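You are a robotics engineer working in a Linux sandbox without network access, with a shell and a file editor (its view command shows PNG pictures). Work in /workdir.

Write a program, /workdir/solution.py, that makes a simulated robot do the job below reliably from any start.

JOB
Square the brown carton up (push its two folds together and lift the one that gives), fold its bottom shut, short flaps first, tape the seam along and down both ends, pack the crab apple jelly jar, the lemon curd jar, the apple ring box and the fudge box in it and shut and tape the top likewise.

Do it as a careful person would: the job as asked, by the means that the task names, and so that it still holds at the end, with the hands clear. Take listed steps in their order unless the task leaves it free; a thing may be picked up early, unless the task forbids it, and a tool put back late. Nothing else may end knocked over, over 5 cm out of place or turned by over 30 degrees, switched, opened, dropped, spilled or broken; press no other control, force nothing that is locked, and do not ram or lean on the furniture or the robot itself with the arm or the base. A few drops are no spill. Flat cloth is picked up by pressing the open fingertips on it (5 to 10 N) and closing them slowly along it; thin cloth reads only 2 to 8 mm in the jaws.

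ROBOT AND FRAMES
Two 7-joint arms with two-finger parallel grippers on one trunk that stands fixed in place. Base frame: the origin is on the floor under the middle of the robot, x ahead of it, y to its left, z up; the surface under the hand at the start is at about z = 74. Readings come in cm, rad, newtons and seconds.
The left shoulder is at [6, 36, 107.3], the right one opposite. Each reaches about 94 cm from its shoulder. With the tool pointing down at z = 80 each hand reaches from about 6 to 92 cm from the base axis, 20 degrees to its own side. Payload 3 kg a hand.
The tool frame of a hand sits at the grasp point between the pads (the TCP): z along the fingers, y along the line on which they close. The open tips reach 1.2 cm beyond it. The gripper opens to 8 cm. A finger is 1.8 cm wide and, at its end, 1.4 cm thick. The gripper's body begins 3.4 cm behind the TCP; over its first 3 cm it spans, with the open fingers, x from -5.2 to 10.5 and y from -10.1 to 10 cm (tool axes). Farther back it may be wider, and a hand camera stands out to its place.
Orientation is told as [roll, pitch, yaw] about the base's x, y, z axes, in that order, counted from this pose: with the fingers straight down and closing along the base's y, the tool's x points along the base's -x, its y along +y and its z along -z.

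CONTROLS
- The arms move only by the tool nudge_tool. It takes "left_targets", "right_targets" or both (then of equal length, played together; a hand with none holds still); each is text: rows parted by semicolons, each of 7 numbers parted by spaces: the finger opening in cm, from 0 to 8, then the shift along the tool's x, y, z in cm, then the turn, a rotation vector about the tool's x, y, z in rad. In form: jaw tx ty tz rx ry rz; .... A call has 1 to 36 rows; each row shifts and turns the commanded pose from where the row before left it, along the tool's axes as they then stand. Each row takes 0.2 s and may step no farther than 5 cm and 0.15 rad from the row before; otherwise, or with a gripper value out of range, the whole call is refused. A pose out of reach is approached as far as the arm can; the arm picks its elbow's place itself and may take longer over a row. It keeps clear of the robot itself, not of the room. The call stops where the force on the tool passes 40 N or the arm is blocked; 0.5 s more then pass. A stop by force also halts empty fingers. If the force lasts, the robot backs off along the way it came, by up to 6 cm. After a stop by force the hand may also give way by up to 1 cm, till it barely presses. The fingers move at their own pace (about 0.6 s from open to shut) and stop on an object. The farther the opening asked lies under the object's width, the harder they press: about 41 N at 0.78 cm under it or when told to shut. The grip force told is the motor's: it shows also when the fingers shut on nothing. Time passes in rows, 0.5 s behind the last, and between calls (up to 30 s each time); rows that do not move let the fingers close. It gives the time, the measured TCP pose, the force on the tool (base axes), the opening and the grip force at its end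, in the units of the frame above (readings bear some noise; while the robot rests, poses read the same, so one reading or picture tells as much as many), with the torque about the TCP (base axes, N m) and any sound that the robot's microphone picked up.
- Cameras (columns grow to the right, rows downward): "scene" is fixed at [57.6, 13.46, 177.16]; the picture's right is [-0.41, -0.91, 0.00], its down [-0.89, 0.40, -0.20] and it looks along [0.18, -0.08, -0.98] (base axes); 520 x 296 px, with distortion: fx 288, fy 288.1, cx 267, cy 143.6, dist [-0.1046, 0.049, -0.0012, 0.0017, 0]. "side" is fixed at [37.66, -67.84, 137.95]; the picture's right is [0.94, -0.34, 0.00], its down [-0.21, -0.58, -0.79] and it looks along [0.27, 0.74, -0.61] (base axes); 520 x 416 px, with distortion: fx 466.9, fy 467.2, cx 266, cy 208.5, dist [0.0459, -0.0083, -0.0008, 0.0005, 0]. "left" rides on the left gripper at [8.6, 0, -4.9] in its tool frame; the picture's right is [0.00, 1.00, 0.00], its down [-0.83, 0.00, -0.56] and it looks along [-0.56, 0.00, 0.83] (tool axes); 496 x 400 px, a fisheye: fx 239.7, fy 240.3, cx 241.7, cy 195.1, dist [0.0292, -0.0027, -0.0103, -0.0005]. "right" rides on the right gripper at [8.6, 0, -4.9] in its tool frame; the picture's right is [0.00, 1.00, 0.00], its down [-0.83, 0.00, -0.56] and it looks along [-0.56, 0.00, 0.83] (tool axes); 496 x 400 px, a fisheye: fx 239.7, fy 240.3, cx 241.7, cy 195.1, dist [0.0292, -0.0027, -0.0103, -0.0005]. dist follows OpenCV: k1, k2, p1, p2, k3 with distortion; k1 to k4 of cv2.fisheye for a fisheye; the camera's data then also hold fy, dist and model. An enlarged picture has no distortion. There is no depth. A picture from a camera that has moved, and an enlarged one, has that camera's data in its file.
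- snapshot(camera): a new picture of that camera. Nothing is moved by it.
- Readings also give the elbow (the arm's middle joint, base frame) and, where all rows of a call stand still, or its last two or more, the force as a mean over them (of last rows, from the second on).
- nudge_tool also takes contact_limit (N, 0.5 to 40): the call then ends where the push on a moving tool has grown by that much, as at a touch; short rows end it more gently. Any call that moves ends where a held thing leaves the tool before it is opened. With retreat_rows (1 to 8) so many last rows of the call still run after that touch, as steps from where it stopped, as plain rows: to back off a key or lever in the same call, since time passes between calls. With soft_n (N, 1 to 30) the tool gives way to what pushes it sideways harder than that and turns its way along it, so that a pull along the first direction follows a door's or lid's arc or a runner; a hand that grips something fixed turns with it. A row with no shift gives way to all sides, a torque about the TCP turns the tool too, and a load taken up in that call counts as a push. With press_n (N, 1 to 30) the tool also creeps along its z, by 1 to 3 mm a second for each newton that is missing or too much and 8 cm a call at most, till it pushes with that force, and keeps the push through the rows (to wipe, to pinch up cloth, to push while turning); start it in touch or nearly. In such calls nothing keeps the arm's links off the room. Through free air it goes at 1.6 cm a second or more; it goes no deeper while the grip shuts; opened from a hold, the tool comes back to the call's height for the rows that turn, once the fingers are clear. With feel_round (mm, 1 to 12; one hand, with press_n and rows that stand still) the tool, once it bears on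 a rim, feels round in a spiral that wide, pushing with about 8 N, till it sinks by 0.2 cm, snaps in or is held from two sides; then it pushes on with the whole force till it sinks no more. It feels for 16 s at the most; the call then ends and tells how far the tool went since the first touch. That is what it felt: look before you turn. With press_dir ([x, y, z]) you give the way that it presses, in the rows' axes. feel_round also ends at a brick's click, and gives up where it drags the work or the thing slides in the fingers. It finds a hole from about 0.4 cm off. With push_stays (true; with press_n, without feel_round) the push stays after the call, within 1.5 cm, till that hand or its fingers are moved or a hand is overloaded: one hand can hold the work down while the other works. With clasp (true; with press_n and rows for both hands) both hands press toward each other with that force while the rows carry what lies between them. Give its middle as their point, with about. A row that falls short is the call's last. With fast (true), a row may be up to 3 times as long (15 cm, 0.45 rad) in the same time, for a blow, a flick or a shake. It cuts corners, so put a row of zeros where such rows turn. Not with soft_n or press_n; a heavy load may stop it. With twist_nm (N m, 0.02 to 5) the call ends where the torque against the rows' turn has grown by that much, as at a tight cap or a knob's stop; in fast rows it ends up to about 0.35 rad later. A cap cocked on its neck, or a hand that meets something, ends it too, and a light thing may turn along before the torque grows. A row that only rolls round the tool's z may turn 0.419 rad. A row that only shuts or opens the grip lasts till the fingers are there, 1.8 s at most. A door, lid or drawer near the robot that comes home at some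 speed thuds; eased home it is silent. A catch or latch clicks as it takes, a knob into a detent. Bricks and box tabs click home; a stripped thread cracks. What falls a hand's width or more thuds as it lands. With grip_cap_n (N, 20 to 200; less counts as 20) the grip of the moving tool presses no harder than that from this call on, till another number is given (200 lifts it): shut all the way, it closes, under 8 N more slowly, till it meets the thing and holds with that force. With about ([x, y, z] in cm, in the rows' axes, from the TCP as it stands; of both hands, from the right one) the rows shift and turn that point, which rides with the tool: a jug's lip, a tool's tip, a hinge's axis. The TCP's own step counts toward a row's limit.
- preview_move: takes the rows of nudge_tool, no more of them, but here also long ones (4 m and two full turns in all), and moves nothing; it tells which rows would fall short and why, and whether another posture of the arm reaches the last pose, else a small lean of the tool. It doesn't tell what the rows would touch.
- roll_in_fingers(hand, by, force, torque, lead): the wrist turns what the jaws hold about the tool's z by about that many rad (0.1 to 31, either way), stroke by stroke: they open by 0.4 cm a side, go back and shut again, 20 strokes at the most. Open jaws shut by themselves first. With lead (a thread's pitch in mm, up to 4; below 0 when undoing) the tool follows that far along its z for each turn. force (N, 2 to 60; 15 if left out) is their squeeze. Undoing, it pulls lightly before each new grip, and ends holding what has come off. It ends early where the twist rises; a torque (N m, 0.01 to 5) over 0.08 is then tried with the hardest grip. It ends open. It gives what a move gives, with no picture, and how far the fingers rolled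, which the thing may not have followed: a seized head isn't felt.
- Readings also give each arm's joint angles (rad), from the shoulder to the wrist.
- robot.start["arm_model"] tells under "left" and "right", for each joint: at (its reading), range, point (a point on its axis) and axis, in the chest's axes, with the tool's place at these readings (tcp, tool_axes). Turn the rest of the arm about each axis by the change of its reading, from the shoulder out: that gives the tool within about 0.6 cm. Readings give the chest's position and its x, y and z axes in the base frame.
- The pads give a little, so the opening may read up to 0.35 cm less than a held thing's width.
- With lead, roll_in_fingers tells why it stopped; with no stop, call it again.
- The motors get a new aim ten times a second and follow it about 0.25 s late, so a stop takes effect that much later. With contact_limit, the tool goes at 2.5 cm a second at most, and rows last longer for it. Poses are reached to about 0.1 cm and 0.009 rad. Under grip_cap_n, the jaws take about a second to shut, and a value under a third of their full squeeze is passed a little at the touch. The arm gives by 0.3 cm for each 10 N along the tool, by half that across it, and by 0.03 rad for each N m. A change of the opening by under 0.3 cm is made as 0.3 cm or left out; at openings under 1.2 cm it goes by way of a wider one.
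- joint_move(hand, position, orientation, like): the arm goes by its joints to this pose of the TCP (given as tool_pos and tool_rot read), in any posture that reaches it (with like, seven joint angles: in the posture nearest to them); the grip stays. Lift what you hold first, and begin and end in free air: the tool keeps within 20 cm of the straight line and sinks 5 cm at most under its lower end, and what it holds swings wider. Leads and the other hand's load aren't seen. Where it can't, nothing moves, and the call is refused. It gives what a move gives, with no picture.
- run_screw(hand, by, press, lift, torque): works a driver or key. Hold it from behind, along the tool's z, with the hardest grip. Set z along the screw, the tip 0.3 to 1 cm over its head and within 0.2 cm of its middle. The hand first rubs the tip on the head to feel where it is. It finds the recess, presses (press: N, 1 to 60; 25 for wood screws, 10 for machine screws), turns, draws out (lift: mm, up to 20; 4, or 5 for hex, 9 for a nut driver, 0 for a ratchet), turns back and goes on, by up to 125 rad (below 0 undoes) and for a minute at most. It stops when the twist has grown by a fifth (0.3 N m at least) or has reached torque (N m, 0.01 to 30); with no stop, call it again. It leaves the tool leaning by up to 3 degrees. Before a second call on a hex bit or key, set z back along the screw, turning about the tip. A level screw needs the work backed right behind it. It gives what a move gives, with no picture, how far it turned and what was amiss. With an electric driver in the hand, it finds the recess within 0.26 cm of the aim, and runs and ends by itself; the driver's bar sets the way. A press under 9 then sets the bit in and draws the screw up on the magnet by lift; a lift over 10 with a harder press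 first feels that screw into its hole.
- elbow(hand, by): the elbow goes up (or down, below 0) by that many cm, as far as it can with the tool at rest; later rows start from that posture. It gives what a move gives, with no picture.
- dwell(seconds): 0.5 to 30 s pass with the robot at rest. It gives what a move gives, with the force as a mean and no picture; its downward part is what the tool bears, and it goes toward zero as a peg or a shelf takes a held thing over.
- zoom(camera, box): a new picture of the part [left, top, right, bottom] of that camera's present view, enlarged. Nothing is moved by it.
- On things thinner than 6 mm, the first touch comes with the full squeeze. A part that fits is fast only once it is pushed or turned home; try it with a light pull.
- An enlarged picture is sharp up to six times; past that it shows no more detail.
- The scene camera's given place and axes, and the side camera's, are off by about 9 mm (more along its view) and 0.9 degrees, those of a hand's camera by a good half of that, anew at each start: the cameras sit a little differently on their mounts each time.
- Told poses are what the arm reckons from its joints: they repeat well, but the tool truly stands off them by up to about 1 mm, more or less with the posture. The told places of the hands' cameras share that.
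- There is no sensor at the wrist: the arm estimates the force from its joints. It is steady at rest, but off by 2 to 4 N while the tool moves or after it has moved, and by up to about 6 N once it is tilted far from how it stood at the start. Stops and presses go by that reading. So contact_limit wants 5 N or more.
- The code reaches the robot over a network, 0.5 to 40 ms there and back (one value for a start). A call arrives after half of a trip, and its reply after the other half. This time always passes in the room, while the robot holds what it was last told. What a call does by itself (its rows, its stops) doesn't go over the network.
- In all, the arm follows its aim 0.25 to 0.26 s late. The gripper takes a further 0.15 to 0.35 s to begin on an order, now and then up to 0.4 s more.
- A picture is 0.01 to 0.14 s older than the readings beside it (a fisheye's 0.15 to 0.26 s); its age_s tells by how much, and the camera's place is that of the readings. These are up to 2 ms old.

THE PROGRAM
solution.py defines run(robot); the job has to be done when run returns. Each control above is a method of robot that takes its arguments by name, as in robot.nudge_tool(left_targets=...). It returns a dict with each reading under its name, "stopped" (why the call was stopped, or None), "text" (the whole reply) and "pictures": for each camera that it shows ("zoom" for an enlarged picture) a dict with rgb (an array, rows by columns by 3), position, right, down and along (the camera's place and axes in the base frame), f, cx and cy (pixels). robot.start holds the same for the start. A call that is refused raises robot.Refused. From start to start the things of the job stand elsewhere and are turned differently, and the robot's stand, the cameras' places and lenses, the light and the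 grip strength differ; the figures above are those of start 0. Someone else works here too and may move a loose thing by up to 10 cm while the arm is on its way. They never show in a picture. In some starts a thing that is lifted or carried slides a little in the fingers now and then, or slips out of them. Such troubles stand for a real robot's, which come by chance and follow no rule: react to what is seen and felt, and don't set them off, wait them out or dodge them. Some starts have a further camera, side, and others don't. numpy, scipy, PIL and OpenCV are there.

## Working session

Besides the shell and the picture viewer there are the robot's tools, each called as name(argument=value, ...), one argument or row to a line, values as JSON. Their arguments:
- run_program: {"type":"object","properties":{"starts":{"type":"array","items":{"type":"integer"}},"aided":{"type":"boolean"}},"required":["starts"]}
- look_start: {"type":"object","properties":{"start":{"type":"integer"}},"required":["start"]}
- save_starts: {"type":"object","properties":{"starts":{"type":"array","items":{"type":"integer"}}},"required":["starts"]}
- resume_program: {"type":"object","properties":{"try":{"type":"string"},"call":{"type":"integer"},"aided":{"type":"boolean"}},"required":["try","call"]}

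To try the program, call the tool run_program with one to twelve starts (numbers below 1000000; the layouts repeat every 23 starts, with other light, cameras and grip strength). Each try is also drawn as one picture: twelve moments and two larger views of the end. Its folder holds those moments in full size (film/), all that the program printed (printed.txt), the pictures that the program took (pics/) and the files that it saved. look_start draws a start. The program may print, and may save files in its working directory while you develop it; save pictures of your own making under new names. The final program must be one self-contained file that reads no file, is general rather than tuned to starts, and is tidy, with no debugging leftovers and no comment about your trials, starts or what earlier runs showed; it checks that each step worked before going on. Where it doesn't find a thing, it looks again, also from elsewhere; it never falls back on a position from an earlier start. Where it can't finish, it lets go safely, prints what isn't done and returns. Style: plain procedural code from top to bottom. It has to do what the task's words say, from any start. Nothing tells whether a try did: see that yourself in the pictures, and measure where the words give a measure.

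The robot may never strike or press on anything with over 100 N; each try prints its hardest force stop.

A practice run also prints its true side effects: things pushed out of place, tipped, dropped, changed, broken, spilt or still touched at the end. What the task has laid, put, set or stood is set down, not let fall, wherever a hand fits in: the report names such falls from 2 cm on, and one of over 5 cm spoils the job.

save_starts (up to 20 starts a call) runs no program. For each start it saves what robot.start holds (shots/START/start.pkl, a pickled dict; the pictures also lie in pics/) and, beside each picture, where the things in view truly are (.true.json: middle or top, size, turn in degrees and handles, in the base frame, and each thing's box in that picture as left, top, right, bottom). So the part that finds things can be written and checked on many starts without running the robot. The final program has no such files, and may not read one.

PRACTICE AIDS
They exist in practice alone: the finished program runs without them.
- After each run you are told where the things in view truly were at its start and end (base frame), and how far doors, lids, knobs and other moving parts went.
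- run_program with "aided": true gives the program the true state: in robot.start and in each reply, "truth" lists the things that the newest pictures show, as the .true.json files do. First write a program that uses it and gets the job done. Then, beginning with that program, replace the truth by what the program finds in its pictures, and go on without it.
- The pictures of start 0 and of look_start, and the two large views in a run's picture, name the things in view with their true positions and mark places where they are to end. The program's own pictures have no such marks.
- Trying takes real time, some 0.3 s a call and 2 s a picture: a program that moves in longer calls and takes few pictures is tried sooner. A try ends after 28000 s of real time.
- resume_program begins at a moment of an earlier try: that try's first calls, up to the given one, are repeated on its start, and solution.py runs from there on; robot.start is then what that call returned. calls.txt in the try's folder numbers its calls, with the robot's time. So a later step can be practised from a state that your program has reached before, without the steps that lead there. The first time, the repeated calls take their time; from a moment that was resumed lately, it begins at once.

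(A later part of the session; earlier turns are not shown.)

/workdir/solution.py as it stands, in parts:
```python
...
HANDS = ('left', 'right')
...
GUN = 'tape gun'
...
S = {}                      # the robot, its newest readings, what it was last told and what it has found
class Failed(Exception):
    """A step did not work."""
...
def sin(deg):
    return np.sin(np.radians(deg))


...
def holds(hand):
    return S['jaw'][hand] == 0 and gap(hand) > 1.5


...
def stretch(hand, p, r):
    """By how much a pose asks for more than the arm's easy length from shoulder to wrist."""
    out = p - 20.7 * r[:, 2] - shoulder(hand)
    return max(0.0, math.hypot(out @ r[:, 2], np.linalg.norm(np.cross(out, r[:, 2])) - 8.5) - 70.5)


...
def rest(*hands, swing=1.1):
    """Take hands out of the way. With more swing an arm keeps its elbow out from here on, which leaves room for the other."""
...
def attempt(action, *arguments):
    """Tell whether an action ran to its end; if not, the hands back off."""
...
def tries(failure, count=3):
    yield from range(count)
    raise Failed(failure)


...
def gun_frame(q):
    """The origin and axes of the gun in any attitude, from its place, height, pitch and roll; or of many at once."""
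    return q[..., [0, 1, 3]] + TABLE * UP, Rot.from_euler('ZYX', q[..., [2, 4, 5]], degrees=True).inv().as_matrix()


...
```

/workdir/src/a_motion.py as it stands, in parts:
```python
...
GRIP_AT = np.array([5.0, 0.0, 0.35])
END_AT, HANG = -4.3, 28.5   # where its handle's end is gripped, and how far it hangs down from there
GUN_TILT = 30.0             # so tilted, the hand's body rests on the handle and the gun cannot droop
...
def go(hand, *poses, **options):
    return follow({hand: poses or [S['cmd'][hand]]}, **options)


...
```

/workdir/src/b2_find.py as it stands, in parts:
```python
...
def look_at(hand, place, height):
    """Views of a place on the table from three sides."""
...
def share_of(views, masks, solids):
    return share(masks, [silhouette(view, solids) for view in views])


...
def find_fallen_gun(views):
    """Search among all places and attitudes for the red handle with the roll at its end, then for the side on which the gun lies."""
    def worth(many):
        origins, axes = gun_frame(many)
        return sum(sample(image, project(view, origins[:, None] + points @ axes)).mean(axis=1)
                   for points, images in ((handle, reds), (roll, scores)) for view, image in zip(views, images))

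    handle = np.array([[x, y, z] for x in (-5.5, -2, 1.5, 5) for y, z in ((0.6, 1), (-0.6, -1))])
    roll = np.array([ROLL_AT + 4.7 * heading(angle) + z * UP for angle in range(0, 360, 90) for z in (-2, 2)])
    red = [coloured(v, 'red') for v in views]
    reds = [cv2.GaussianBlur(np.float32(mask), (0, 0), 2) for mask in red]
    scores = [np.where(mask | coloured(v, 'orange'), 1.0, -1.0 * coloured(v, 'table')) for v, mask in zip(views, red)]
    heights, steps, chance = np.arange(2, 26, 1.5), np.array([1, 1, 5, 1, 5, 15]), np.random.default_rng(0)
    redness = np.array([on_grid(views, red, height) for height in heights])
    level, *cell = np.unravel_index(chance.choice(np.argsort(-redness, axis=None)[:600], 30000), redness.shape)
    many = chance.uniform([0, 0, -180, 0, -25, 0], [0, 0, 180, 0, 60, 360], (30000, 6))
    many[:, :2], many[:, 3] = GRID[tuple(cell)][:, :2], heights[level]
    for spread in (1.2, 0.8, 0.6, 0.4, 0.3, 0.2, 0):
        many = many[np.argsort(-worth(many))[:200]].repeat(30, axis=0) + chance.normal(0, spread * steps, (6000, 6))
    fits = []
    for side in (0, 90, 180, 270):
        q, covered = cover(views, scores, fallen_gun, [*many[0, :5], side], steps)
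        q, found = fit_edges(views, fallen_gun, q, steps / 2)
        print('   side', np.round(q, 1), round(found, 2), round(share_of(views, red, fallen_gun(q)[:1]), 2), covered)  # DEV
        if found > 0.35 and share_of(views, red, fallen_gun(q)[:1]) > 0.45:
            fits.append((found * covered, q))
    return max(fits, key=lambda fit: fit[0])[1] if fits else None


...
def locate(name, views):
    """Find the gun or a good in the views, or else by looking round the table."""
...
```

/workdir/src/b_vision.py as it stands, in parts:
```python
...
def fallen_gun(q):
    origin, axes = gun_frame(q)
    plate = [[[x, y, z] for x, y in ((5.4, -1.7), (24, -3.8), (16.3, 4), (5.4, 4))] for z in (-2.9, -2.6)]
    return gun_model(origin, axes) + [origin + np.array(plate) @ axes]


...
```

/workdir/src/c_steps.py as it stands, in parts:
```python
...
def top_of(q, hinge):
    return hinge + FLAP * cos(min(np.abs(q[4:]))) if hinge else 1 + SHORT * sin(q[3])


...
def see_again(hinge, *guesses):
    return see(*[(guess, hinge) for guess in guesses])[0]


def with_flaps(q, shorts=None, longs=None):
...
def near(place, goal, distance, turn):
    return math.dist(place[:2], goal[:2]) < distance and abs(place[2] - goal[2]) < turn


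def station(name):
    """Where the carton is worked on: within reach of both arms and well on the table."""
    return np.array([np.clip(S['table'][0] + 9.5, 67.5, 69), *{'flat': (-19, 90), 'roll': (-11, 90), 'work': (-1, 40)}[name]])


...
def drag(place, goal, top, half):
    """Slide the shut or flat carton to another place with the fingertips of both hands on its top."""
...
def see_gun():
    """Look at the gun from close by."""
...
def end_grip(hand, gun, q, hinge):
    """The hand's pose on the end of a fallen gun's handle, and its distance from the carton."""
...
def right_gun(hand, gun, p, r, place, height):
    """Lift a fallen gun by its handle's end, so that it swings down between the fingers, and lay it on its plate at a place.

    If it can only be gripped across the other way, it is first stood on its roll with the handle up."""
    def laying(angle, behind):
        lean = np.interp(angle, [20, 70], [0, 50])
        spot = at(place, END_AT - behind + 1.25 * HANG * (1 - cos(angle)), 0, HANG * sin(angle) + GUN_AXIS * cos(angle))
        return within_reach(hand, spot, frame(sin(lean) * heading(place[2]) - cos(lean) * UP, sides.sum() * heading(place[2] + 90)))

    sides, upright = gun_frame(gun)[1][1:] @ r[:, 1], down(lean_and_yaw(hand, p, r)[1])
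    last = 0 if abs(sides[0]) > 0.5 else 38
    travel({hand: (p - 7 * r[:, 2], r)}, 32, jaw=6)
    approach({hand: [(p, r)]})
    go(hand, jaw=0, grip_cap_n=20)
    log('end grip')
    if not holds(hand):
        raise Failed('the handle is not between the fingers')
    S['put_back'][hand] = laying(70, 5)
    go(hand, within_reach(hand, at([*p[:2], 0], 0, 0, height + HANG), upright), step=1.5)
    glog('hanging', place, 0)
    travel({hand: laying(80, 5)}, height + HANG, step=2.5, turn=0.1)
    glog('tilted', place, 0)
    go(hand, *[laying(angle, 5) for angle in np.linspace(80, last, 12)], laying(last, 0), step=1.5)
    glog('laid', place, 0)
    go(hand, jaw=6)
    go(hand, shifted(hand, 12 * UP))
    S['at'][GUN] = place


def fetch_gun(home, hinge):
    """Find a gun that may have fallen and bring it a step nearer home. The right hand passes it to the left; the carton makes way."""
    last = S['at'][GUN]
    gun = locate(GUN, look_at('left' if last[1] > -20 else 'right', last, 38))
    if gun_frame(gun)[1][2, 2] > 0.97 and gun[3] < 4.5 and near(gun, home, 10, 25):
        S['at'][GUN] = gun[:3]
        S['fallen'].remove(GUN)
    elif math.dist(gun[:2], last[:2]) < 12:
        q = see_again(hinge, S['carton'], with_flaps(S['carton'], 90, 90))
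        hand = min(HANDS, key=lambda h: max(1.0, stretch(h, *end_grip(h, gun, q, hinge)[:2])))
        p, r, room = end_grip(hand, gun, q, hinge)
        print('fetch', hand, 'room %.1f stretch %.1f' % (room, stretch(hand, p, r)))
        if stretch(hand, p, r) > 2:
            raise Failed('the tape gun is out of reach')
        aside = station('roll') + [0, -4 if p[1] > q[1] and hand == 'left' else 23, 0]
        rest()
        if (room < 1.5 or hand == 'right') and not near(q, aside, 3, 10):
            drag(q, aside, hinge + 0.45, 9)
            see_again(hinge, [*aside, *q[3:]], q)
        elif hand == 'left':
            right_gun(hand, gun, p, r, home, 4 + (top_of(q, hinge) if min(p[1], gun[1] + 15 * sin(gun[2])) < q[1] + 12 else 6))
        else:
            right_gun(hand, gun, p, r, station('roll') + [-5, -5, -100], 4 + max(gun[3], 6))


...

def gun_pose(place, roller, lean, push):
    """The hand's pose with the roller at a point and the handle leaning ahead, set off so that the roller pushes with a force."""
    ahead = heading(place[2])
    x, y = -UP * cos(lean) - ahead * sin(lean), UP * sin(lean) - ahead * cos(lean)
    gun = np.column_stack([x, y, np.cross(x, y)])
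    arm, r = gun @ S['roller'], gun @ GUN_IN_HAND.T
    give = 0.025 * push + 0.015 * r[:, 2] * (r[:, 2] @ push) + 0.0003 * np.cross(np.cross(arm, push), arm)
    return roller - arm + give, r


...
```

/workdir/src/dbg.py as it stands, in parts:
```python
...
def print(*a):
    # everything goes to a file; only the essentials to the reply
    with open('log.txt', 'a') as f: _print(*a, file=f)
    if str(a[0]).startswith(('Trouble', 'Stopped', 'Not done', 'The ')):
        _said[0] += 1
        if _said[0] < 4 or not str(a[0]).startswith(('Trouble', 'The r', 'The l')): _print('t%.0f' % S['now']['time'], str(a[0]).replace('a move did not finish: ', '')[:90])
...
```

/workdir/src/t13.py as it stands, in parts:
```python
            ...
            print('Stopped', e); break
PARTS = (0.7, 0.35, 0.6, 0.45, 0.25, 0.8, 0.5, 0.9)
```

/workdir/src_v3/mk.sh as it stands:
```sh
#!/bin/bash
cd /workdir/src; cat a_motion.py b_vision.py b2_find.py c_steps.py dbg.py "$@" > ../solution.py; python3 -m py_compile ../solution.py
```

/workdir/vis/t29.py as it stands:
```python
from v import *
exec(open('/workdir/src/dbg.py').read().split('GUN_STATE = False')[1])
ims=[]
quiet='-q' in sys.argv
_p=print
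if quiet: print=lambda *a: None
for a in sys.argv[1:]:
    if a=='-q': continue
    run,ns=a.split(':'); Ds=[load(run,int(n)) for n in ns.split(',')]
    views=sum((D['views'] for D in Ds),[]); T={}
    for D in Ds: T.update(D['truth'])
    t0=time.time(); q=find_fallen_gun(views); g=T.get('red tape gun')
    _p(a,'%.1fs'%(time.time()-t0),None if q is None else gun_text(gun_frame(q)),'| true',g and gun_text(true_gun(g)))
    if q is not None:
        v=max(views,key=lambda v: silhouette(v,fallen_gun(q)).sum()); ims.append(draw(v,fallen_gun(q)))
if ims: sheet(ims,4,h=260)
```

```bash
cd /workdir; python3 - <<'E'
import re
p='src/b2_find.py'; s=open(p).read()
s=s.replace("""        print('   side', np.round(q, 1), round(found, 2), round(share_of(views, red, fallen_gun(q)[:1]), 2), covered)  # DEV
        if found > 0.35 and share_of(views, red, fallen_gun(q)[:1]) > 0.45:""","""        print('   side', np.round(q, 1), round(found, 2), round(share_of(views, red, fallen_gun(q)[:1]), 2), covered, round(share_of(views, [score > 0 for score in scores], fallen_gun(q)[2:3]), 2))  # DEV
        if found > 0.35 and share_of(views, red, fallen_gun(q)[:1]) > 0.45 and share_of(views, [score > 0 for score in scores], fallen_gun(q)[2:3]) > 0.3:""")
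open(p,'w').write(s)
E
cd vis; timeout 500 python3 t29.py 073:1,2,3 067_start115:40,41,42  072_start130:1,2,3 072_start129:1,2,3 072_start131:1,2,3 072_start132:1,2,3 072_start133:1,2,3 075:4,5,6 075:10,11,12 2>&1 | cut -c1-200
```

```text
   side [53.5 15.7  3.9  1.7 10.4 39.5] 0.2 0.42 1537.25 0.05
   side [ 55.1  16.3  19.7   1.4   2.8 128.9] 0.24 0.5 2120.25 0.09
   side [ 55.4  16.2  24.4   1.8  -3.5 176.9] 0.45 0.58 2395.5 0.08
   side [ 55.2  16.2  10.5   2.    0.2 289.7] 0.22 0.45 1157.75 0.06
073:1,2,3 2.1s None | true H [55.3, 16.2, 1.9] yaw/pitch/roll [26, -4, 178]
   side [ 70.7  12.7  89.   16.9  50.5 -84.6] 0.55 0.83 8247.0 0.55
   side [70.7 11.9 87.5 16.4 66.3 89.5] 0.39 0.75 7316.0 0.54
   side [ 70.7  12.6  88.2  16.8  49.6 270. ] 0.57 0.83 8227.25 0.55
   side [ 70.7  12.6  88.2  16.8  49.6 270. ] 0.57 0.83 8227.25 0.55
067_start115:40,41,42 1.8s H [70.7, 12.6, 16.8] yaw/pitch/roll [88, 49, -90] | true H [70.7, 12.5, 16.8] yaw/pitch/roll [87, 48, -90]
   side [61.9 41.9 -8.8  2.2 -1.  -1.3] 0.69 0.89 2814.25 0.74
   side [ 62.   42.3 -11.6   2.3  -2.6  89.6] 0.47 0.82 2503.25 0.61
   side [ 62.7  42.    3.7   2.2   8.1 137. ] 0.45 0.76 2525.75 0.7
   side [ 61.9  41.9  -8.9   2.2  -1.  358.7] 0.69 0.89 2808.5 0.74
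072_start130:1,2,3 2.0s H [61.9, 41.9, 2.2] yaw/pitch/roll [-8, -1, -1] | true H [61.6, 41.2, 2.9] yaw/pitch/roll [-8, 0, 0]
   side [ 66.2  43.4 -11.    3.3   0.1  -1. ] 0.53 0.85 2815.5 0.7
   side [ 66.7  43.7 -15.    3.3  -0.3  91.8] 0.45 0.79 2529.5 0.55
   side [ 66.7  43.7  -3.    3.1   5.1 134.4] 0.38 0.77 2524.5 0.64
   side [ 66.2  43.4 -11.    3.3   0.1 359. ] 0.53 0.85 2815.5 0.7
072_start129:1,2,3 1.9s H [66.2, 43.4, 3.3] yaw/pitch/roll [-11, 0, -1] | true H [65.9, 43.1, 2.9] yaw/pitch/roll [-12, 0, 0]
   side [ 72.   49.4  12.    2.9   2.9 -12.6] 0.58 0.78 2182.0 0.67
   side [71.7 49.6  9.3  2.8  0.2 -4.6] 0.55 0.79 2177.75 0.64
   side [ 71.9  49.8  20.5   2.4   5.7 144. ] 0.47 0.75 1695.5 0.6
   side [ 71.5  49.7  12.3   2.9  -4.5 272.9] 0.43 0.73 1298.5 0.48
072_start131:1,2,3 1.9s H [72.0, 49.4, 2.9] yaw/pitch/roll [12, 2, -12] | true None
   side [70.7 35.5 -1.   3.4  0.1 -1.5] 0.63 0.83 3307.0 0.69
   side [ 71.2  36.5   4.    3.    6.9 134.8] 0.48 0.72 2965.0 0.65
   side [ 71.2  36.1  13.4   3.5   7.9 161.7] 0.51 0.77 2691.25 0.7
   side [ 70.7  35.5  -1.    3.4   0.1 358.5] 0.63 0.83 3307.0 0.69
072_start132:1,2,3 1.9s H [70.7, 35.5, 3.4] yaw/pitch/roll [0, 0, -1] | true H [70.6, 35.9, 2.9] yaw/pitch/roll [-2, 0, 0]
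   side [ 68.7  38.4 -13.9   3.4  -0.2  -0.7] 0.67 0.88 3380.25 0.73
   side [ 69.9  38.5  -2.3   3.    7.9 140.4] 0.41 0.74 3086.0 0.72
   side [ 69.9  38.5  -2.3   3.    7.9 140.4] 0.41 0.74 3086.0 0.72
   side [ 69.1  38.8 -13.2   3.1   2.3 332.7] 0.5 0.82 2793.25 0.79
072_start133:1,2,3 2.0s H [68.7, 38.4, 3.4] yaw/pitch/roll [-13, 0, 0] | true H [68.3, 38.7, 2.9] yaw/pitch/roll [-15, 0, 0]
   side [68.4 55.6 54.7  5.4 53.2 41.6] 0.39 0.45 6.75 0.27
   side [67.6 54.4 50.9  4.5 47.8 75.1] 0.33 0.44 -17.0 0.25
   side [ 67.3  58.1  46.6   4.6  53.5 207.4] 0.43 0.39 57.75 0.22
   side [ 67.   57.   50.    6.2  52.3 239.2] 0.35 0.49 30.5 0.23
075:4,5,6 1.8s None | true None
   side [68.4 56.9 51.   5.4 57.5 38.9] 0.35 0.57 -3.25 0.27
   side [ 67.7  56.2  57.3   2.3  57.6 115.8] 0.3 0.46 -9.75 0.23
   side [ 68.3  58.3  51.7   4.8  56.  215.8] 0.41 0.51 61.25 0.23
   side [ 68.8  57.9  48.9   4.3  52.6 261.6] 0.41 0.47 66.75 0.24
075:10,11,12 1.9s None | true None
```

```bash
cd /workdir; python3 - <<'E'
p='src/b2_find.py'; s=open(p).read()
s=s.replace("round(share_of(views, [score > 0 for score in scores], fallen_gun(q)[2:3]), 2))","round(share_of(views, [score < 0 for score in scores], fallen_gun(q)), 2))")
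s=s.replace("share_of(views, [score > 0 for score in scores], fallen_gun(q)[2:3]) > 0.3:","share_of(views, [score < 0 for score in scores], fallen_gun(q)) < 0.15:")
open(p,'w').write(s)
E
cd vis; timeout 500 python3 t29.py 073:1,2,3 073:4,5,6 067_start115:40,41,42  072_start130:1,2,3 072_start131:1,2,3 075:4,5,6 075:10,11,12 075:1,2,3 2>&1 | cut -c1-200
```

```text
   side [53.5 15.7  3.9  1.7 10.4 39.5] 0.2 0.42 1537.25 0.03
   side [ 55.1  16.3  19.7   1.4   2.8 128.9] 0.24 0.5 2120.25 0.02
   side [ 55.4  16.2  24.4   1.8  -3.5 176.9] 0.45 0.58 2395.5 0.01
   side [ 55.2  16.2  10.5   2.    0.2 289.7] 0.22 0.45 1157.75 0.09
073:1,2,3 2.1s H [55.4, 16.2, 1.8] yaw/pitch/roll [24, -3, 176] | true H [55.3, 16.2, 1.9] yaw/pitch/roll [26, -4, 178]
   side [55.3 16.2  8.4  1.7  6.1 44.7] 0.32 0.63 1597.0 0.05
   side [ 55.4  15.9  24.6   1.3  -1.6 138.6] 0.37 0.8 2198.75 0.02
   side [ 55.3  16.3  25.1   2.   -4.6 178.6] 0.72 0.83 2408.75 0.01
   side [ 55.3  16.3  24.9   2.2  -3.6 178.7] 0.71 0.83 2369.0 0.01
073:4,5,6 1.2s H [55.3, 16.3, 2.0] yaw/pitch/roll [25, -4, 178] | true H [55.3, 16.2, 1.9] yaw/pitch/roll [26, -4, 178]
   side [ 70.7  12.7  89.   16.9  50.5 -84.6] 0.55 0.83 8247.0 0.02
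   side [70.7 11.9 87.5 16.4 66.3 89.5] 0.39 0.75 7316.0 0.04
   side [ 70.7  12.6  88.2  16.8  49.6 270. ] 0.57 0.83 8227.25 0.02
   side [ 70.7  12.6  88.2  16.8  49.6 270. ] 0.57 0.83 8227.25 0.02
067_start115:40,41,42 1.8s H [70.7, 12.6, 16.8] yaw/pitch/roll [88, 49, -90] | true H [70.7, 12.5, 16.8] yaw/pitch/roll [87, 48, -90]
   side [61.9 41.9 -8.8  2.2 -1.  -1.3] 0.69 0.89 2814.25 0.01
   side [ 62.   42.3 -11.6   2.3  -2.6  89.6] 0.47 0.82 2503.25 0.06
   side [ 62.7  42.    3.7   2.2   8.1 137. ] 0.45 0.76 2525.75 0.03
   side [ 61.9  41.9  -8.9   2.2  -1.  358.7] 0.69 0.89 2808.5 0.01
072_start130:1,2,3 2.0s H [61.9, 41.9, 2.2] yaw/pitch/roll [-8, -1, -1] | true H [61.6, 41.2, 2.9] yaw/pitch/roll [-8, 0, 0]
   side [ 72.   49.4  12.    2.9   2.9 -12.6] 0.58 0.78 2182.0 0.02
   side [71.7 49.6  9.3  2.8  0.2 -4.6] 0.55 0.79 2177.75 0.03
   side [ 71.9  49.8  20.5   2.4   5.7 144. ] 0.47 0.75 1695.5 0.04
   side [ 71.5  49.7  12.3   2.9  -4.5 272.9] 0.43 0.73 1298.5 0.11
072_start131:1,2,3 2.0s H [72.0, 49.4, 2.9] yaw/pitch/roll [12, 2, -12] | true None
   side [68.4 55.6 54.7  5.4 53.2 41.6] 0.39 0.45 6.75 0.24
   side [67.6 54.4 50.9  4.5 47.8 75.1] 0.33 0.44 -17.0 0.27
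   side [ 67.3  58.1  46.6   4.6  53.5 207.4] 0.43 0.39 57.75 0.2
   side [ 67.   57.   50.    6.2  52.3 239.2] 0.35 0.49 30.5 0.21
075:4,5,6 1.9s None | true None
   side [68.4 56.9 51.   5.4 57.5 38.9] 0.35 0.57 -3.25 0.25
   side [ 67.7  56.2  57.3   2.3  57.6 115.8] 0.3 0.46 -9.75 0.21
   side [ 68.3  58.3  51.7   4.8  56.  215.8] 0.41 0.51 61.25 0.21
   side [ 68.8  57.9  48.9   4.3  52.6 261.6] 0.41 0.47 66.75 0.17
075:10,11,12 1.8s None | true None
   side [70.3 57.   7.1  2.8 62.6  4.7] 0.26 0.55 -236.25 0.45
   side [70.3 57.4 16.3  1.9 65.9 50.5] 0.28 0.6 -374.25 0.5
   side [ 70.3  58.5  20.1   1.9  58.1 186.5] 0.28 0.52 -291.0 0.48
   side [ 70.5  57.7  26.4   2.6  59.2 239.8] 0.32 0.57 -316.75 0.47
075:1,2,3 1.0s None | true None
```

```bash
cd /workdir; python3 - <<'E'
p='src/b2_find.py'; s=open(p).read()
s=s.replace("share_of(views, [score < 0 for score in scores], fallen_gun(q)) < 0.15:","share_of(views, [score < 0 for score in scores], fallen_gun(q)) < 0.08:")
open(p,'w').write(s)
p='src/c_steps.py'; s=open(p).read()
old=s[s.index("def fetch_gun"):s.index("def gun_pose")]
new='''def fetch_gun(gun, home, hinge):
    """Bring a fallen gun a step nearer home. The right hand passes it to the left; the carton makes way."""
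    q = see_again(hinge, S['carton'], with_flaps(S['carton'], 90, 90))
    hand = min(HANDS, key=lambda h: max(1.0, stretch(h, *end_grip(h, gun, q, hinge)[:2])))
    p, r, room = end_grip(hand, gun, q, hinge)
    print('fetch', hand, 'room %.1f stretch %.1f' % (room, stretch(hand, p, r)))
    if stretch(hand, p, r) > 2:
        raise Failed('the tape gun is out of reach')
    aside = station('roll') + [0, -4 if p[1] > q[1] and hand == 'left' else 23, 0]
    rest()
    if (room < 1.5 or hand == 'right') and not near(q, aside, 3, 10):
        drag(q, aside, hinge + 0.45, 9)
        see_again(hinge, [*aside, *q[3:]], q)
    elif hand == 'left':
        right_gun(hand, gun, p, r, home, 4 + (top_of(q, hinge) if min(p[1], gun[1] + 15 * sin(gun[2])) < q[1] + 12 else 6))
    else:
        right_gun(hand, gun, p, r, station('roll') + [-5, -5, -100], 4 + max(gun[3], 6))


def return_gun(hinge):
    """Put the gun back, from wherever it may have fallen."""
    home = S.get('gun home', S['at'][GUN])
    for _ in tries('the tape gun cannot be put back', 12):
        if holds('left') and attempt(put_back, 'left', hinge + 12):
            S['at'][GUN] = home
            S['fallen'].discard(GUN)
        attempt(put_back, 'right')
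        rest('right')
        if holds('left'):
            continue
        if GUN in S['fallen']:
            last = S['at'][GUN]
            gun = locate(GUN, look_at('left' if last[1] > -20 else 'right', last, 38))
            if gun_frame(gun)[1][2, 2] > 0.97 and gun[3] < 4.5 and near(gun, home, 10, 25):
                S['at'][GUN] = gun[:3]
                S['fallen'].remove(GUN)
            elif math.dist(gun[:2], last[:2]) < 12:
                attempt(fetch_gun, gun, home, hinge)
        elif near(see_gun(), home, 2.5, 12):
            return S.pop('gun home', None)
        else:
            attempt(take_gun, S['at'][GUN])


'''
s=s.replace(old,new)
open(p,'w').write(s)
p='src/t13.py'; s=open(p).read()
s=s.replace("PARTS = (0.7, 0.35, 0.6, 0.45, 0.25, 0.8, 0.5, 0.9)","PARTS = (0.25, 0.35, 0.45, 0.95, 0.85, 0.5, 0.6)")
open(p,'w').write(s)
E
src/mk.sh t13.py; python3 -c "import ast;ast.parse(open('solution.py').read())"
```

```text
(no output)
```

resume_program(
  try="072_start130",
  call=147,
  aided=true,
)

```text
start 130: the program ran to its end; ended at 588 s after 151 calls; force stops 1, the hardest at 40 N; side effects: none; picture: runs/076_start130/film.png
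truly, at the start (base frame, cm): crab apple jelly jar middle [67.2, 23.6, 77.1], turned 135.0 degrees; brown carton inside top [63.2, 5.1, 81.8], turned -89.0 degrees; lemon curd jar middle [65.3, -22.9, 77.1], turned 74.0 degrees; apple ring box middle [80.9, 26.3, 77.0], turned 2.0 degrees; fudge box middle [68.0, -36.1, 76.0], turned -109.0 degrees; brown carton left bottom flap middle [59.1, 8.0, 74.8], turned to 0.0 degrees (shut 90.0, open 0.0); brown carton right bottom flap middle [59.5, -13.0, 74.4], turned to -0.0 degrees (shut 90.0, open 0.0); brown carton left wall middle [67.4, 8.2, 74.8], turned to 2.0 degrees (shut 90.0, open 0.0); brown carton back bottom flap middle [59.1, -10.0, 75.1], turned to 0.0 degrees (shut 90.0, open 0.0); brown carton back wall middle [67.7, -9.8, 75.1], turned to 178.0 degrees (shut 90.0, open 0.0); brown carton front bottom flap middle [58.8, 5.0, 74.2], turned to 0.0 degrees (shut 90.0, open 0.0); red tape gun middle [71.1, 41.5, 76.9], turned -9.0 degrees; brown carton back top flap middle [76.3, -9.7, 75.1], turned to 0.0 degrees (shut 90.0, open 0.0); brown carton left top flap middle [75.6, 8.3, 74.8], turned to 0.0 degrees (shut 90.0, open 0.0); brown carton front top flap middle [76.0, 5.3, 74.2], turned to 0.0 degrees (shut 90.0, open 0.0)
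truly, at the end (base frame, cm): brown carton middle [59.6, -14.8, 86.4], turned -90.0 degrees; crab apple jelly jar middle [69.0, 57.1, 77.1], turned 167.0 degrees; brown carton inside top [67.3, -14.8, 90.6], turned -90.0 degrees; lemon curd jar middle [65.0, -50.0, 77.1], turned 51.0 degrees; apple ring box middle [80.9, 26.3, 77.0], turned 2.0 degrees; fudge box middle [78.0, -50.0, 76.0], turned 180.0 degrees; brown carton back bottom flap middle [71.9, -15.1, 93.5], turned to 52.5 degrees (shut 90.0, open 0.0); brown carton right bottom flap middle [67.2, -21.8, 91.0], turned to 87.7 degrees (shut 90.0, open 0.0); brown carton front bottom flap middle [62.6, -14.8, 93.5], turned to 52.7 degrees (shut 90.0, open 0.0); brown carton right wall middle [67.2, -25.6, 86.4], turned to 89.2 degrees (shut 90.0, open 0.0); brown carton left bottom flap middle [67.3, -8.0, 91.0], turned to 87.7 degrees (shut 90.0, open 0.0); brown carton back wall middle [74.9, -15.1, 86.4], turned to 90.8 degrees (shut 90.0, open 0.0); brown carton left wall middle [67.4, -4.2, 86.4], turned to 89.2 degrees (shut 90.0, open 0.0); brown carton right top flap middle [67.2, -25.6, 78.2], turned to -0.0 degrees (shut 90.0, open 0.0); brown carton back top flap middle [74.8, -15.1, 77.8], turned to 2.0 degrees (shut 90.0, open 0.0); brown carton front top flap middle [59.6, -14.8, 77.8], turned to -0.3 degrees (shut 90.0, open 0.0)
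truly, parts that move: brown carton left bottom flap turns from 90 (shut) to 0 (open) degrees: 0 at the start, 0 to 89.7 on the way, 87.7 at the end; brown carton right bottom flap turns from 90 (shut) to 0 (open) degrees: -0 at the start, -0 to 89.7 on the way, 87.7 at the end; brown carton left wall turns from 90 (shut) to 0 (open) degrees: 2 at the start, 2 to 89.4 on the way, 89.2 at the end; brown carton back bottom flap turns from 90 (shut) to 0 (open) degrees: 0 at the start, 0 to 89.9 on the way, 52.5 at the end; brown carton back wall turns from 90 (shut) to 0 (open) degrees: 178 at the start, 90.6 to 178 on the way, 90.8 at the end; brown carton front bottom flap turns from 90 (shut) to 0 (open) degrees: 0 at the start, 0 to 90 on the way, 52.7 at the end; brown carton back top flap turns from 90 (shut) to 0 (open) degrees: 0 at the start, 0 to 6.2 on the way, 2 at the end; brown carton left top flap turns from 90 (shut) to 0 (open) degrees: 0 at the start, 0 to 0 on the way, 0 at the end
t466 Trouble: stopped in row 4 (left hand): the held thing left the tool; the commanded pose is
t527 Trouble: stopped in row 36 (left hand): the force on the tool passed its limit at 40 N (th
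t588 Stopped
```

```bash
cd /workdir; grep -v '   side' runs/076_start130/log.txt | cut -c1-260
```

```text
==== drop 0 0.25
look 6 t380 fallen gun H [53.0, 9.8, 3.0] yaw/pitch/roll [39, 0, 0] | true H [52.9, 9.7, 2.9] yaw/pitch/roll [38, 0, 0]  thud
look 9 t396 fallen gun H [53.1, 9.9, 2.9] yaw/pitch/roll [39, 0, 0] | true H [52.9, 9.7, 2.9] yaw/pitch/roll [38, 0, 0] 
look 10 t403 upright [67.0, -1.1, 35.3, -2.5, 88.1, 51.6, 87.0, 52.4] err [0.1, -0.1, 0.1, 0.2, -0.6, -1.4, -1.7, -0.4] [0.67, 0.67] 
fetch left room -0.6 stretch 0.0
pressing t414 l F[0, 0, 5] d[0.12, 0.03, 0.23] g6.96 r F[0, 1, 5] d[-0.08, 0.05, 0.24] g6.94 
look 11 t424 upright [67.4, -14.9, 89.5, -0.9, 86.1, 51.2, 86.4, 52.1] err [0.1, 0.0, 0.1, -0.3, -1.6, -1.5, -1.3, -0.4] [0.64, -0.0] 
look 14 t441 fallen gun H [53.1, 9.9, 3.1] yaw/pitch/roll [39, 0, 0] | true H [52.9, 9.7, 2.9] yaw/pitch/roll [38, 0, 0] 
look 15 t447 upright [67.4, -14.9, 89.5, -0.8, 85.5, 51.1, 86.6, 51.9] err [0.1, 0.0, 0.1, -0.2, -2.2, -1.6, -1.1, -0.6] [0.64, 0.64] 
fetch left room 5.4 stretch 0.0
end grip t465 l F[-1, 0, 1] d[-0.08, -0.09, 0.08] g2.21 r F[0, -1, -1] d[-0.03, -0.01, 0.08] g6.98 
  stopped t466 stopped in row 4 (left hand): the held thing left the tool; the commanded pose is now the measured one
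Trouble: a move did not finish: stopped in row 4 (left hand): the held thing left the tool; the commanded pose is now the measured one
look 18 t486 fallen gun H [53.0, 9.8, 2.9] yaw/pitch/roll [39, 0, 0] | true H [52.8, 9.6, 2.9] yaw/pitch/roll [38, 0, 0] 
look 19 t491 upright [67.4, -14.9, 89.5, -0.8, 85.4, 51.1, 86.6, 52.0] err [0.1, 0.0, 0.1, -0.2, -2.3, -1.6, -1.1, -0.5] [0.64, 0.64] 
fetch left room 5.3 stretch 0.0
end grip t509 l F[0, 1, 1] d[-0.07, 0.06, 0.05] g2.21 r F[0, 2, -2] d[-0.03, -0.03, 0.01] g7.97 
hanging H [50.0, 7.4, 33.6] yaw/pitch/roll [39, 76, 0] TCP [49.7, 7.2, 38.5] g2.21 
tilted H [82.9, 38.0, 22.9] yaw/pitch/roll [-12, 65, -3] TCP [81.4, 38.4, 28.4] g2.26 
  stopped t527 stopped in row 36 (left hand): the force on the tool passed its limit at 40 N (the readings are from after the stop); the commanded pose is now the measured one
Trouble: a move did not finish: stopped in row 36 (left hand): the force on the tool passed its limit at 40 N (the readings are from after the stop); the commanded pose is now the measured one
Stopped the tape gun is not to be found
```

View /workdir/runs/076_start130/film.png

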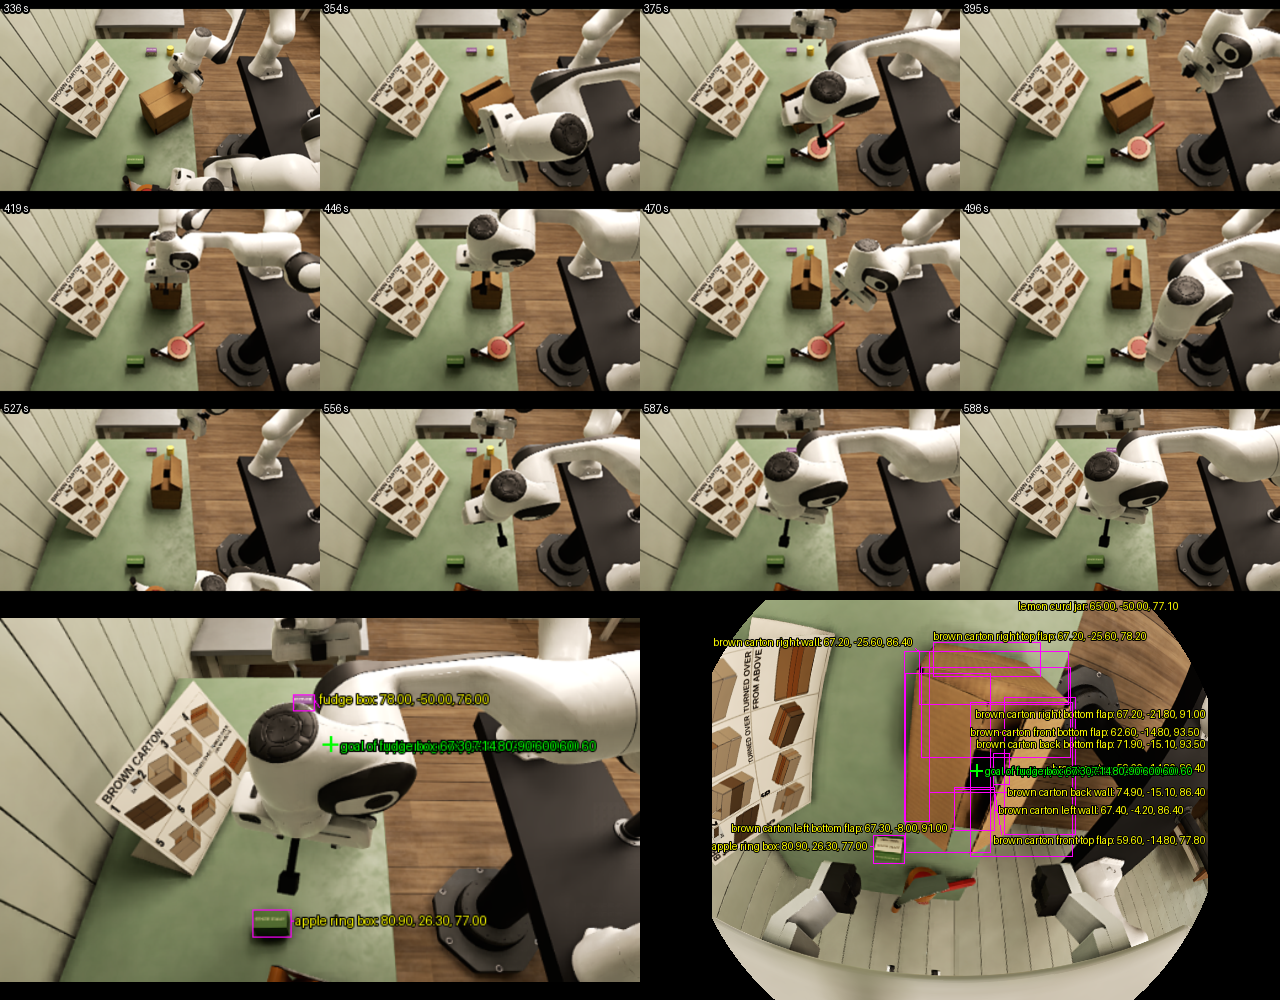

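```bash
cd /workdir; grep -n 't52[0-9]' runs/076_start130/joints.txt | cut -c1-150; for f in runs/06[6-9]*/log.txt runs/07[0-2]*/log.txt; do grep 'stopped.*left the tool' $f | while read a t rest; do d=$(dirname $f); echo "$(basename $d) $t $(echo $rest | cut -c12-30) | $(grep -m1 "^$t " $d/joints.txt | sed 's/\[[^]]*\] p/p/g' | cut -c1-140)"; done; done
```

```text
75:t527 right_gun<fetch_gun<return_gun l [-0.95, 0.6, 0.7, 2.36, -0.92, 0.48, -2.75] p[53.5, 42.1, 77.1] F[-1, 0, 2] g2.21/16 r [-1.0, -0.26, 1.07, 2.
066_start105 t655 row 9 (left hand):  | 
066_start105 a t finish: stopped i | 
066_start107 t623 row 7 (left hand):  | 
066_start107 a t finish: stopped i | 
067_start113 t1029 row 6 (left hand):  | t1029 take_gun<tape<seal l p[67.8, 41.1, 83.6] F[0, 1, -1] g0.00/20 r p[56.0, -30.1, 106.0] F[0, -1, -1] g7.98/0
067_start113 a t finish: stopped i | 
067_start113 t1265 row 3 (left hand):  | t1265 put_back<seal l p[68.2, 41.1, 82.0] F[1, 1, 0] g0.00/19 r p[55.9, -30.0, 105.8] F[0, 0, 0] g7.98/0
067_start113 a t finish: stopped i | 
067_start115 t1158 row 22 (left hand): | t1158 travel<tape<seal l p[71.0, 22.7, 110.8] F[1, 0, 2] g0.00/32 r p[55.9, -30.0, 105.9] F[-1, 0, 0] g7.97/0
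067_start115 a t finish: stopped i | 
067_start119 t954 row 23 (left hand): | t954 travel<put_back<seal l p[68.7, 37.0, 112.7] F[0, 0, -3] g0.00/22 r p[56.1, -30.0, 106.0] F[0, 0, 1] g7.99/0
067_start119 a t finish: stopped i | 
067_start120 t640 row 2 (right hand): | t640 pick<carry<pack l p[56.0, 30.0, 106.0] F[0, 0, 0] g6.01/0 r p[72.0, -64.1, 80.3] F[1, 0, -1] g3.20/0
067_start120 a t finish: stopped i | 
067_start120 t959 row 12 (left hand): | t959 take_gun<tape<seal l p[76.2, 29.1, 92.4] F[0, 0, 0] g0.00/12 r p[55.9, -30.0, 106.0] F[-1, -1, -1] g3.98/0
067_start120 a t finish: stopped i | 
067_start120 t1173 row 7 (left hand):  | t1173 take_gun<tape<seal l p[76.5, 29.4, 86.0] F[0, 0, 0] g0.00/16 r p[56.0, -29.9, 105.9] F[0, 0, -1] g7.96/0
067_start120 a t finish: stopped i | 
069_start123 t359 row 4 (left hand):  | t359 travel<tape<seal l p[71.0, 39.8, 91.9] F[1, -1, -1] g0.00/28 r p[61.2, -5.8, 93.1] F[-1, 0, 8] g4.47/0
069_start123 a t finish: stopped i | 
069_start124 t919 row 10 (left hand): | t919 travel<tape<seal l p[71.7, 33.2, 98.2] F[1, 0, 0] g0.00/28 r p[61.6, -6.0, 85.8] F[0, 0, 6] g4.48/0
069_start124 a t finish: stopped i | 
069_start125 t52 row 4 (right hand): | t52 travel<carry<park l p[77.7, 18.1, 103.0] F[0, 0, -3] g8.00/0 r p[77.8, -35.5, 86.0] F[0, 0, 0] g2.46/0
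069_start125 a t finish: stopped i | 
069_start125 t92 row 3 (left hand):  | t92 travel<carry<park l p[90.2, 24.8, 88.0] F[0, -1, -3] g1.66/0 r p[69.1, -62.0, 87.4] F[3, 0, 3] g5.47/0
069_start125 a t finish: stopped i | 
069_start126 t645 row 4 (left hand):  | t645 travel<carry<pack l p[80.1, 44.7, 92.6] F[0, 0, 0] g2.76/0 r p[56.0, -30.0, 106.0] F[0, 0, 0] g5.47/0
069_start126 a t finish: stopped i | 
070_start118 t157 row 3 (left hand):  | t157 pick<carry<park l p[89.2, 7.8, 81.3] F[0, -1, 1] g3.92/18 r p[77.0, -50.0, 109.4] F[0, 1, 0] g7.96/0
070_start118 a t finish: stopped i | 
070_start125 t72 row 5 (left hand):  | t72 pick<carry<park l p[89.6, 23.3, 83.7] F[-1, 0, -1] g0.77/0 r p[79.0, -50.0, 87.3] F[1, -2, 1] g5.47/0
070_start125 a t finish: stopped i | grep: runs/066_start105/joints.txt: No such file or directory
grep: runs/066_start105/joints.txt: No such file or directory
grep: runs/066_start107/joints.txt: No such file or directory
grep: runs/066_start107/joints.txt: No such file or directory
```

```bash
cd /workdir; grep -n -E ' (50[5-9]|5[12][0-9]|53[0-9])\.' runs/076_start130/calls.txt | cut -c1-140 | head -30; tail -22 runs/076_start130/log.txt | cut -c1-120; sed -n 70,82p runs/076_start130/joints.txt | cut -c1-130
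```

```text
244:244 506.1 s nudge_tool
245:245 508.8 s nudge_tool
246:246 514.2 s nudge_tool
247:247 514.2 s snapshot
248:248 519.4 s nudge_tool
249:249 519.4 s snapshot
250:250 527.4 s nudge_tool
251:251 530.1 s nudge_tool
252:252 530.8 s nudge_tool
253:253 532.1 s nudge_tool
254:254 534.9 s nudge_tool
255:255 536.1 s nudge_tool
256:256 537.6 s nudge_tool
257:257 539.7 s nudge_tool
Trouble: a move did not finish: stopped in row 4 (left hand): the held thing left the tool; the commanded pose is now th
   side [53.   9.8 39.3  2.9 -0.2 -0.4] 0.74 0.89 4287.25 0.01
   side [53.9  9.5 51.3  0.5  0.9 91.3] 0.33 0.68 3240.75 0.09
   side [53.   9.6 49.1  2.   6.3 93.8] 0.33 0.69 3351.75 0.08
   side [ 5.300e+01  9.800e+00  3.930e+01  2.900e+00 -2.000e-01  3.598e+02] 0.74 0.89 4270.5 0.0
look 18 t486 fallen gun H [53.0, 9.8, 2.9] yaw/pitch/roll [39, 0, 0] | true H [52.8, 9.6, 2.9] yaw/pitch/roll [38, 0, 0]
look 19 t491 upright [67.4, -14.9, 89.5, -0.8, 85.4, 51.1, 86.6, 52.0] err [0.1, 0.0, 0.1, -0.2, -2.3, -1.6, -1.1, -0.5]
fetch left room 5.3 stretch 0.0
end grip t509 l F[0, 1, 1] d[-0.07, 0.06, 0.05] g2.21 r F[0, 2, -2] d[-0.03, -0.03, 0.01] g7.97 
hanging H [50.0, 7.4, 33.6] yaw/pitch/roll [39, 76, 0] TCP [49.7, 7.2, 38.5] g2.21 
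tilted H [82.9, 38.0, 22.9] yaw/pitch/roll [-12, 65, -3] TCP [81.4, 38.4, 28.4] g2.26 
  stopped t527 stopped in row 36 (left hand): the force on the tool passed its limit at 40 N (the readings are from afte
Trouble: a move did not finish: stopped in row 36 (left hand): the force on the tool passed its limit at 40 N (the readi
   side [ 57.6  45.3  -8.7   2.9 -18.9 -78.9] 0.65 0.81 1062.5 0.13
   side [ 57.7  45.2 -13.5   2.9 -27.4 101.8] 0.49 0.83 909.0 0.15
   side [ 56.1  44.9  -4.2   3.2   7.2 147.1] 0.41 0.72 489.0 0.29
   side [ 57.6  45.3  -8.7   2.9 -18.9 281.1] 0.65 0.81 1062.5 0.13
   side [ 57.4  45.   -4.9   3.4 -30.1 -33.7] 0.39 0.76 1218.0 0.18
   side [ 58.6  44.5  -8.8   3.6 -22.9  99.8] 0.49 0.8 1281.25 0.13
   side [ 57.5  44.9  -8.1   2.8 -21.5 278. ] 0.66 0.86 1394.75 0.13
   side [ 57.5  44.9  -8.1   2.8 -21.5 278. ] 0.66 0.86 1394.75 0.13
Stopped the tape gun is not to be found
t503 travel<right_gun<fetch_gun l [-0.26, 0.48, 0.79, 2.29, -0.62, 0.59, -1.44] p[49.5, 7.2, 83.9] F[0, 1, 0] g6.00/0 r [-1.01, -0
t506 approach<right_gun<fetch_gun l [-0.11, 0.64, 0.61, 2.23, -0.8, 0.49, -1.32] p[49.5, 7.2, 76.9] F[0, 1, 0] g6.00/0 r [-1.01, -
t509 right_gun<fetch_gun<return_gun l [-0.11, 0.64, 0.61, 2.23, -0.8, 0.49, -1.32] p[49.6, 7.2, 76.9] F[0, 1, 0] g2.21/16 r [-1.01
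t514 right_gun<fetch_gun<return_gun l [-0.54, -0.22, 1.05, 2.05, 0.21, 1.22, -2.03] p[49.7, 7.2, 112.5] F[1, 1, -5] g2.21/15 r [-1
t519 travel<right_gun<fetch_gun l [-0.58, 0.57, 0.51, 1.85, -0.74, -0.06, -2.78] p[81.4, 38.4, 102.4] F[0, 1, 0] g2.26/18 r [-1.0,
t527 right_gun<fetch_gun<return_gun l [-0.95, 0.6, 0.7, 2.36, -0.92, 0.48, -2.75] p[53.5, 42.1, 77.1] F[-1, 0, 2] g2.21/16 r [-1.0
t530 back_off<return_gun l [-1.42, 0.24, 1.27, 2.44, -0.38, 0.67, -3.14] p[53.4, 42.1, 91.0] F[0, 0, -2] g2.21/16 r [-1.0, -0.26, 
t531 back_off<return_gun l [-1.42, 0.24, 1.27, 2.44, -0.38, 0.67, -3.14] p[53.4, 42.1, 91.0] F[0, 0, -1] g2.21/16 r [-1.0, -0.26, 
t532 back_off<return_gun l [-1.42, 0.24, 1.27, 2.44, -0.38, 0.67, -3.14] p[53.4, 42.1, 91.0] F[0, 0, -1] g2.21/16 r [-0.96, -0.32,
t535 travel<put_back<return_gun l [-0.94, 0.35, 0.87, 2.09, -0.54, -0.02, -2.96] p[75.5, 39.0, 108.7] F[0, 1, -4] g2.18/16 r [-0.9
t536 put_back<return_gun l [-0.72, 0.38, 0.61, 2.1, -0.6, -0.14, -2.9] p[75.5, 38.9, 104.5] F[0, 0, 2] g2.21/15 r [-0.96, -0.32, 0
t538 put_back<return_gun l [-0.61, 0.41, 0.48, 2.11, -0.6, -0.2, -2.88] p[75.4, 39.0, 102.2] F[-2, 1, 7] g2.26/18 r [-0.96, -0.32,
t540 put_back<return_gun l [-0.62, 0.41, 0.49, 2.11, -0.6, -0.2, -2.88] p[75.4, 39.0, 102.2] F[0, 1, 0] g5.74/0 r [-0.96, -0.32, 0
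```

```bash
cd /workdir; python3 - <<'E'
p='src/b2_find.py'; s=open(p).read()
old=s[s.index("        print('   side'"):s.index("    return max(fits, key=lambda fit: fit[0])[1] if fits else None")]
new="""        found -= share_of(views, [score < 0 for score in scores], fallen_gun(q))
        print('   side', np.round(q, 1).tolist(), round(found, 2), round(share_of(views, red, fallen_gun(q)[:1]), 2), covered)  # DEV
        if found > 0.32 and share_of(views, red, fallen_gun(q)[:1]) > 0.45:
            fits.append((found * covered, q))
"""
s=s.replace(old,new); open(p,'w').write(s)
p='src/a_motion.py'; s=open(p).read()
s=s.replace("END_AT, HANG = -4.3, 28.5","END_AT, HANG = -3.6, 28.5"); open(p,'w').write(s)
p='src/c_steps.py'; s=open(p).read()
s=s.replace("""    go(hand, *[laying(angle, 5) for angle in np.linspace(80, last, 12)], laying(last, 0), step=1.5)
""","""    go(hand, *[laying(angle, 5) for angle in np.linspace(80, last + 7, 12)], laying(last + 7, 0), step=1.5)
    go(hand, laying(last, 0), step=0.5, contact_limit=10)
""")
s=s.replace("S['put_back'][hand] = laying(70, 5)","S['put_back'][hand] = laying(last + 2, 0)")
open(p,'w').write(s)
p='src/t13.py'; s=open(p).read()
s=s.replace("PARTS = (0.25, 0.35, 0.45, 0.95, 0.85, 0.5, 0.6)","PARTS = (0.25, 0.95, 0.35, 0.85, 0.45, 0.5, 0.6)")
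open(p,'w').write(s)
E
src/mk.sh t13.py; python3 -c "import ast;ast.parse(open('solution.py').read())"
```

```text
(no output)
```

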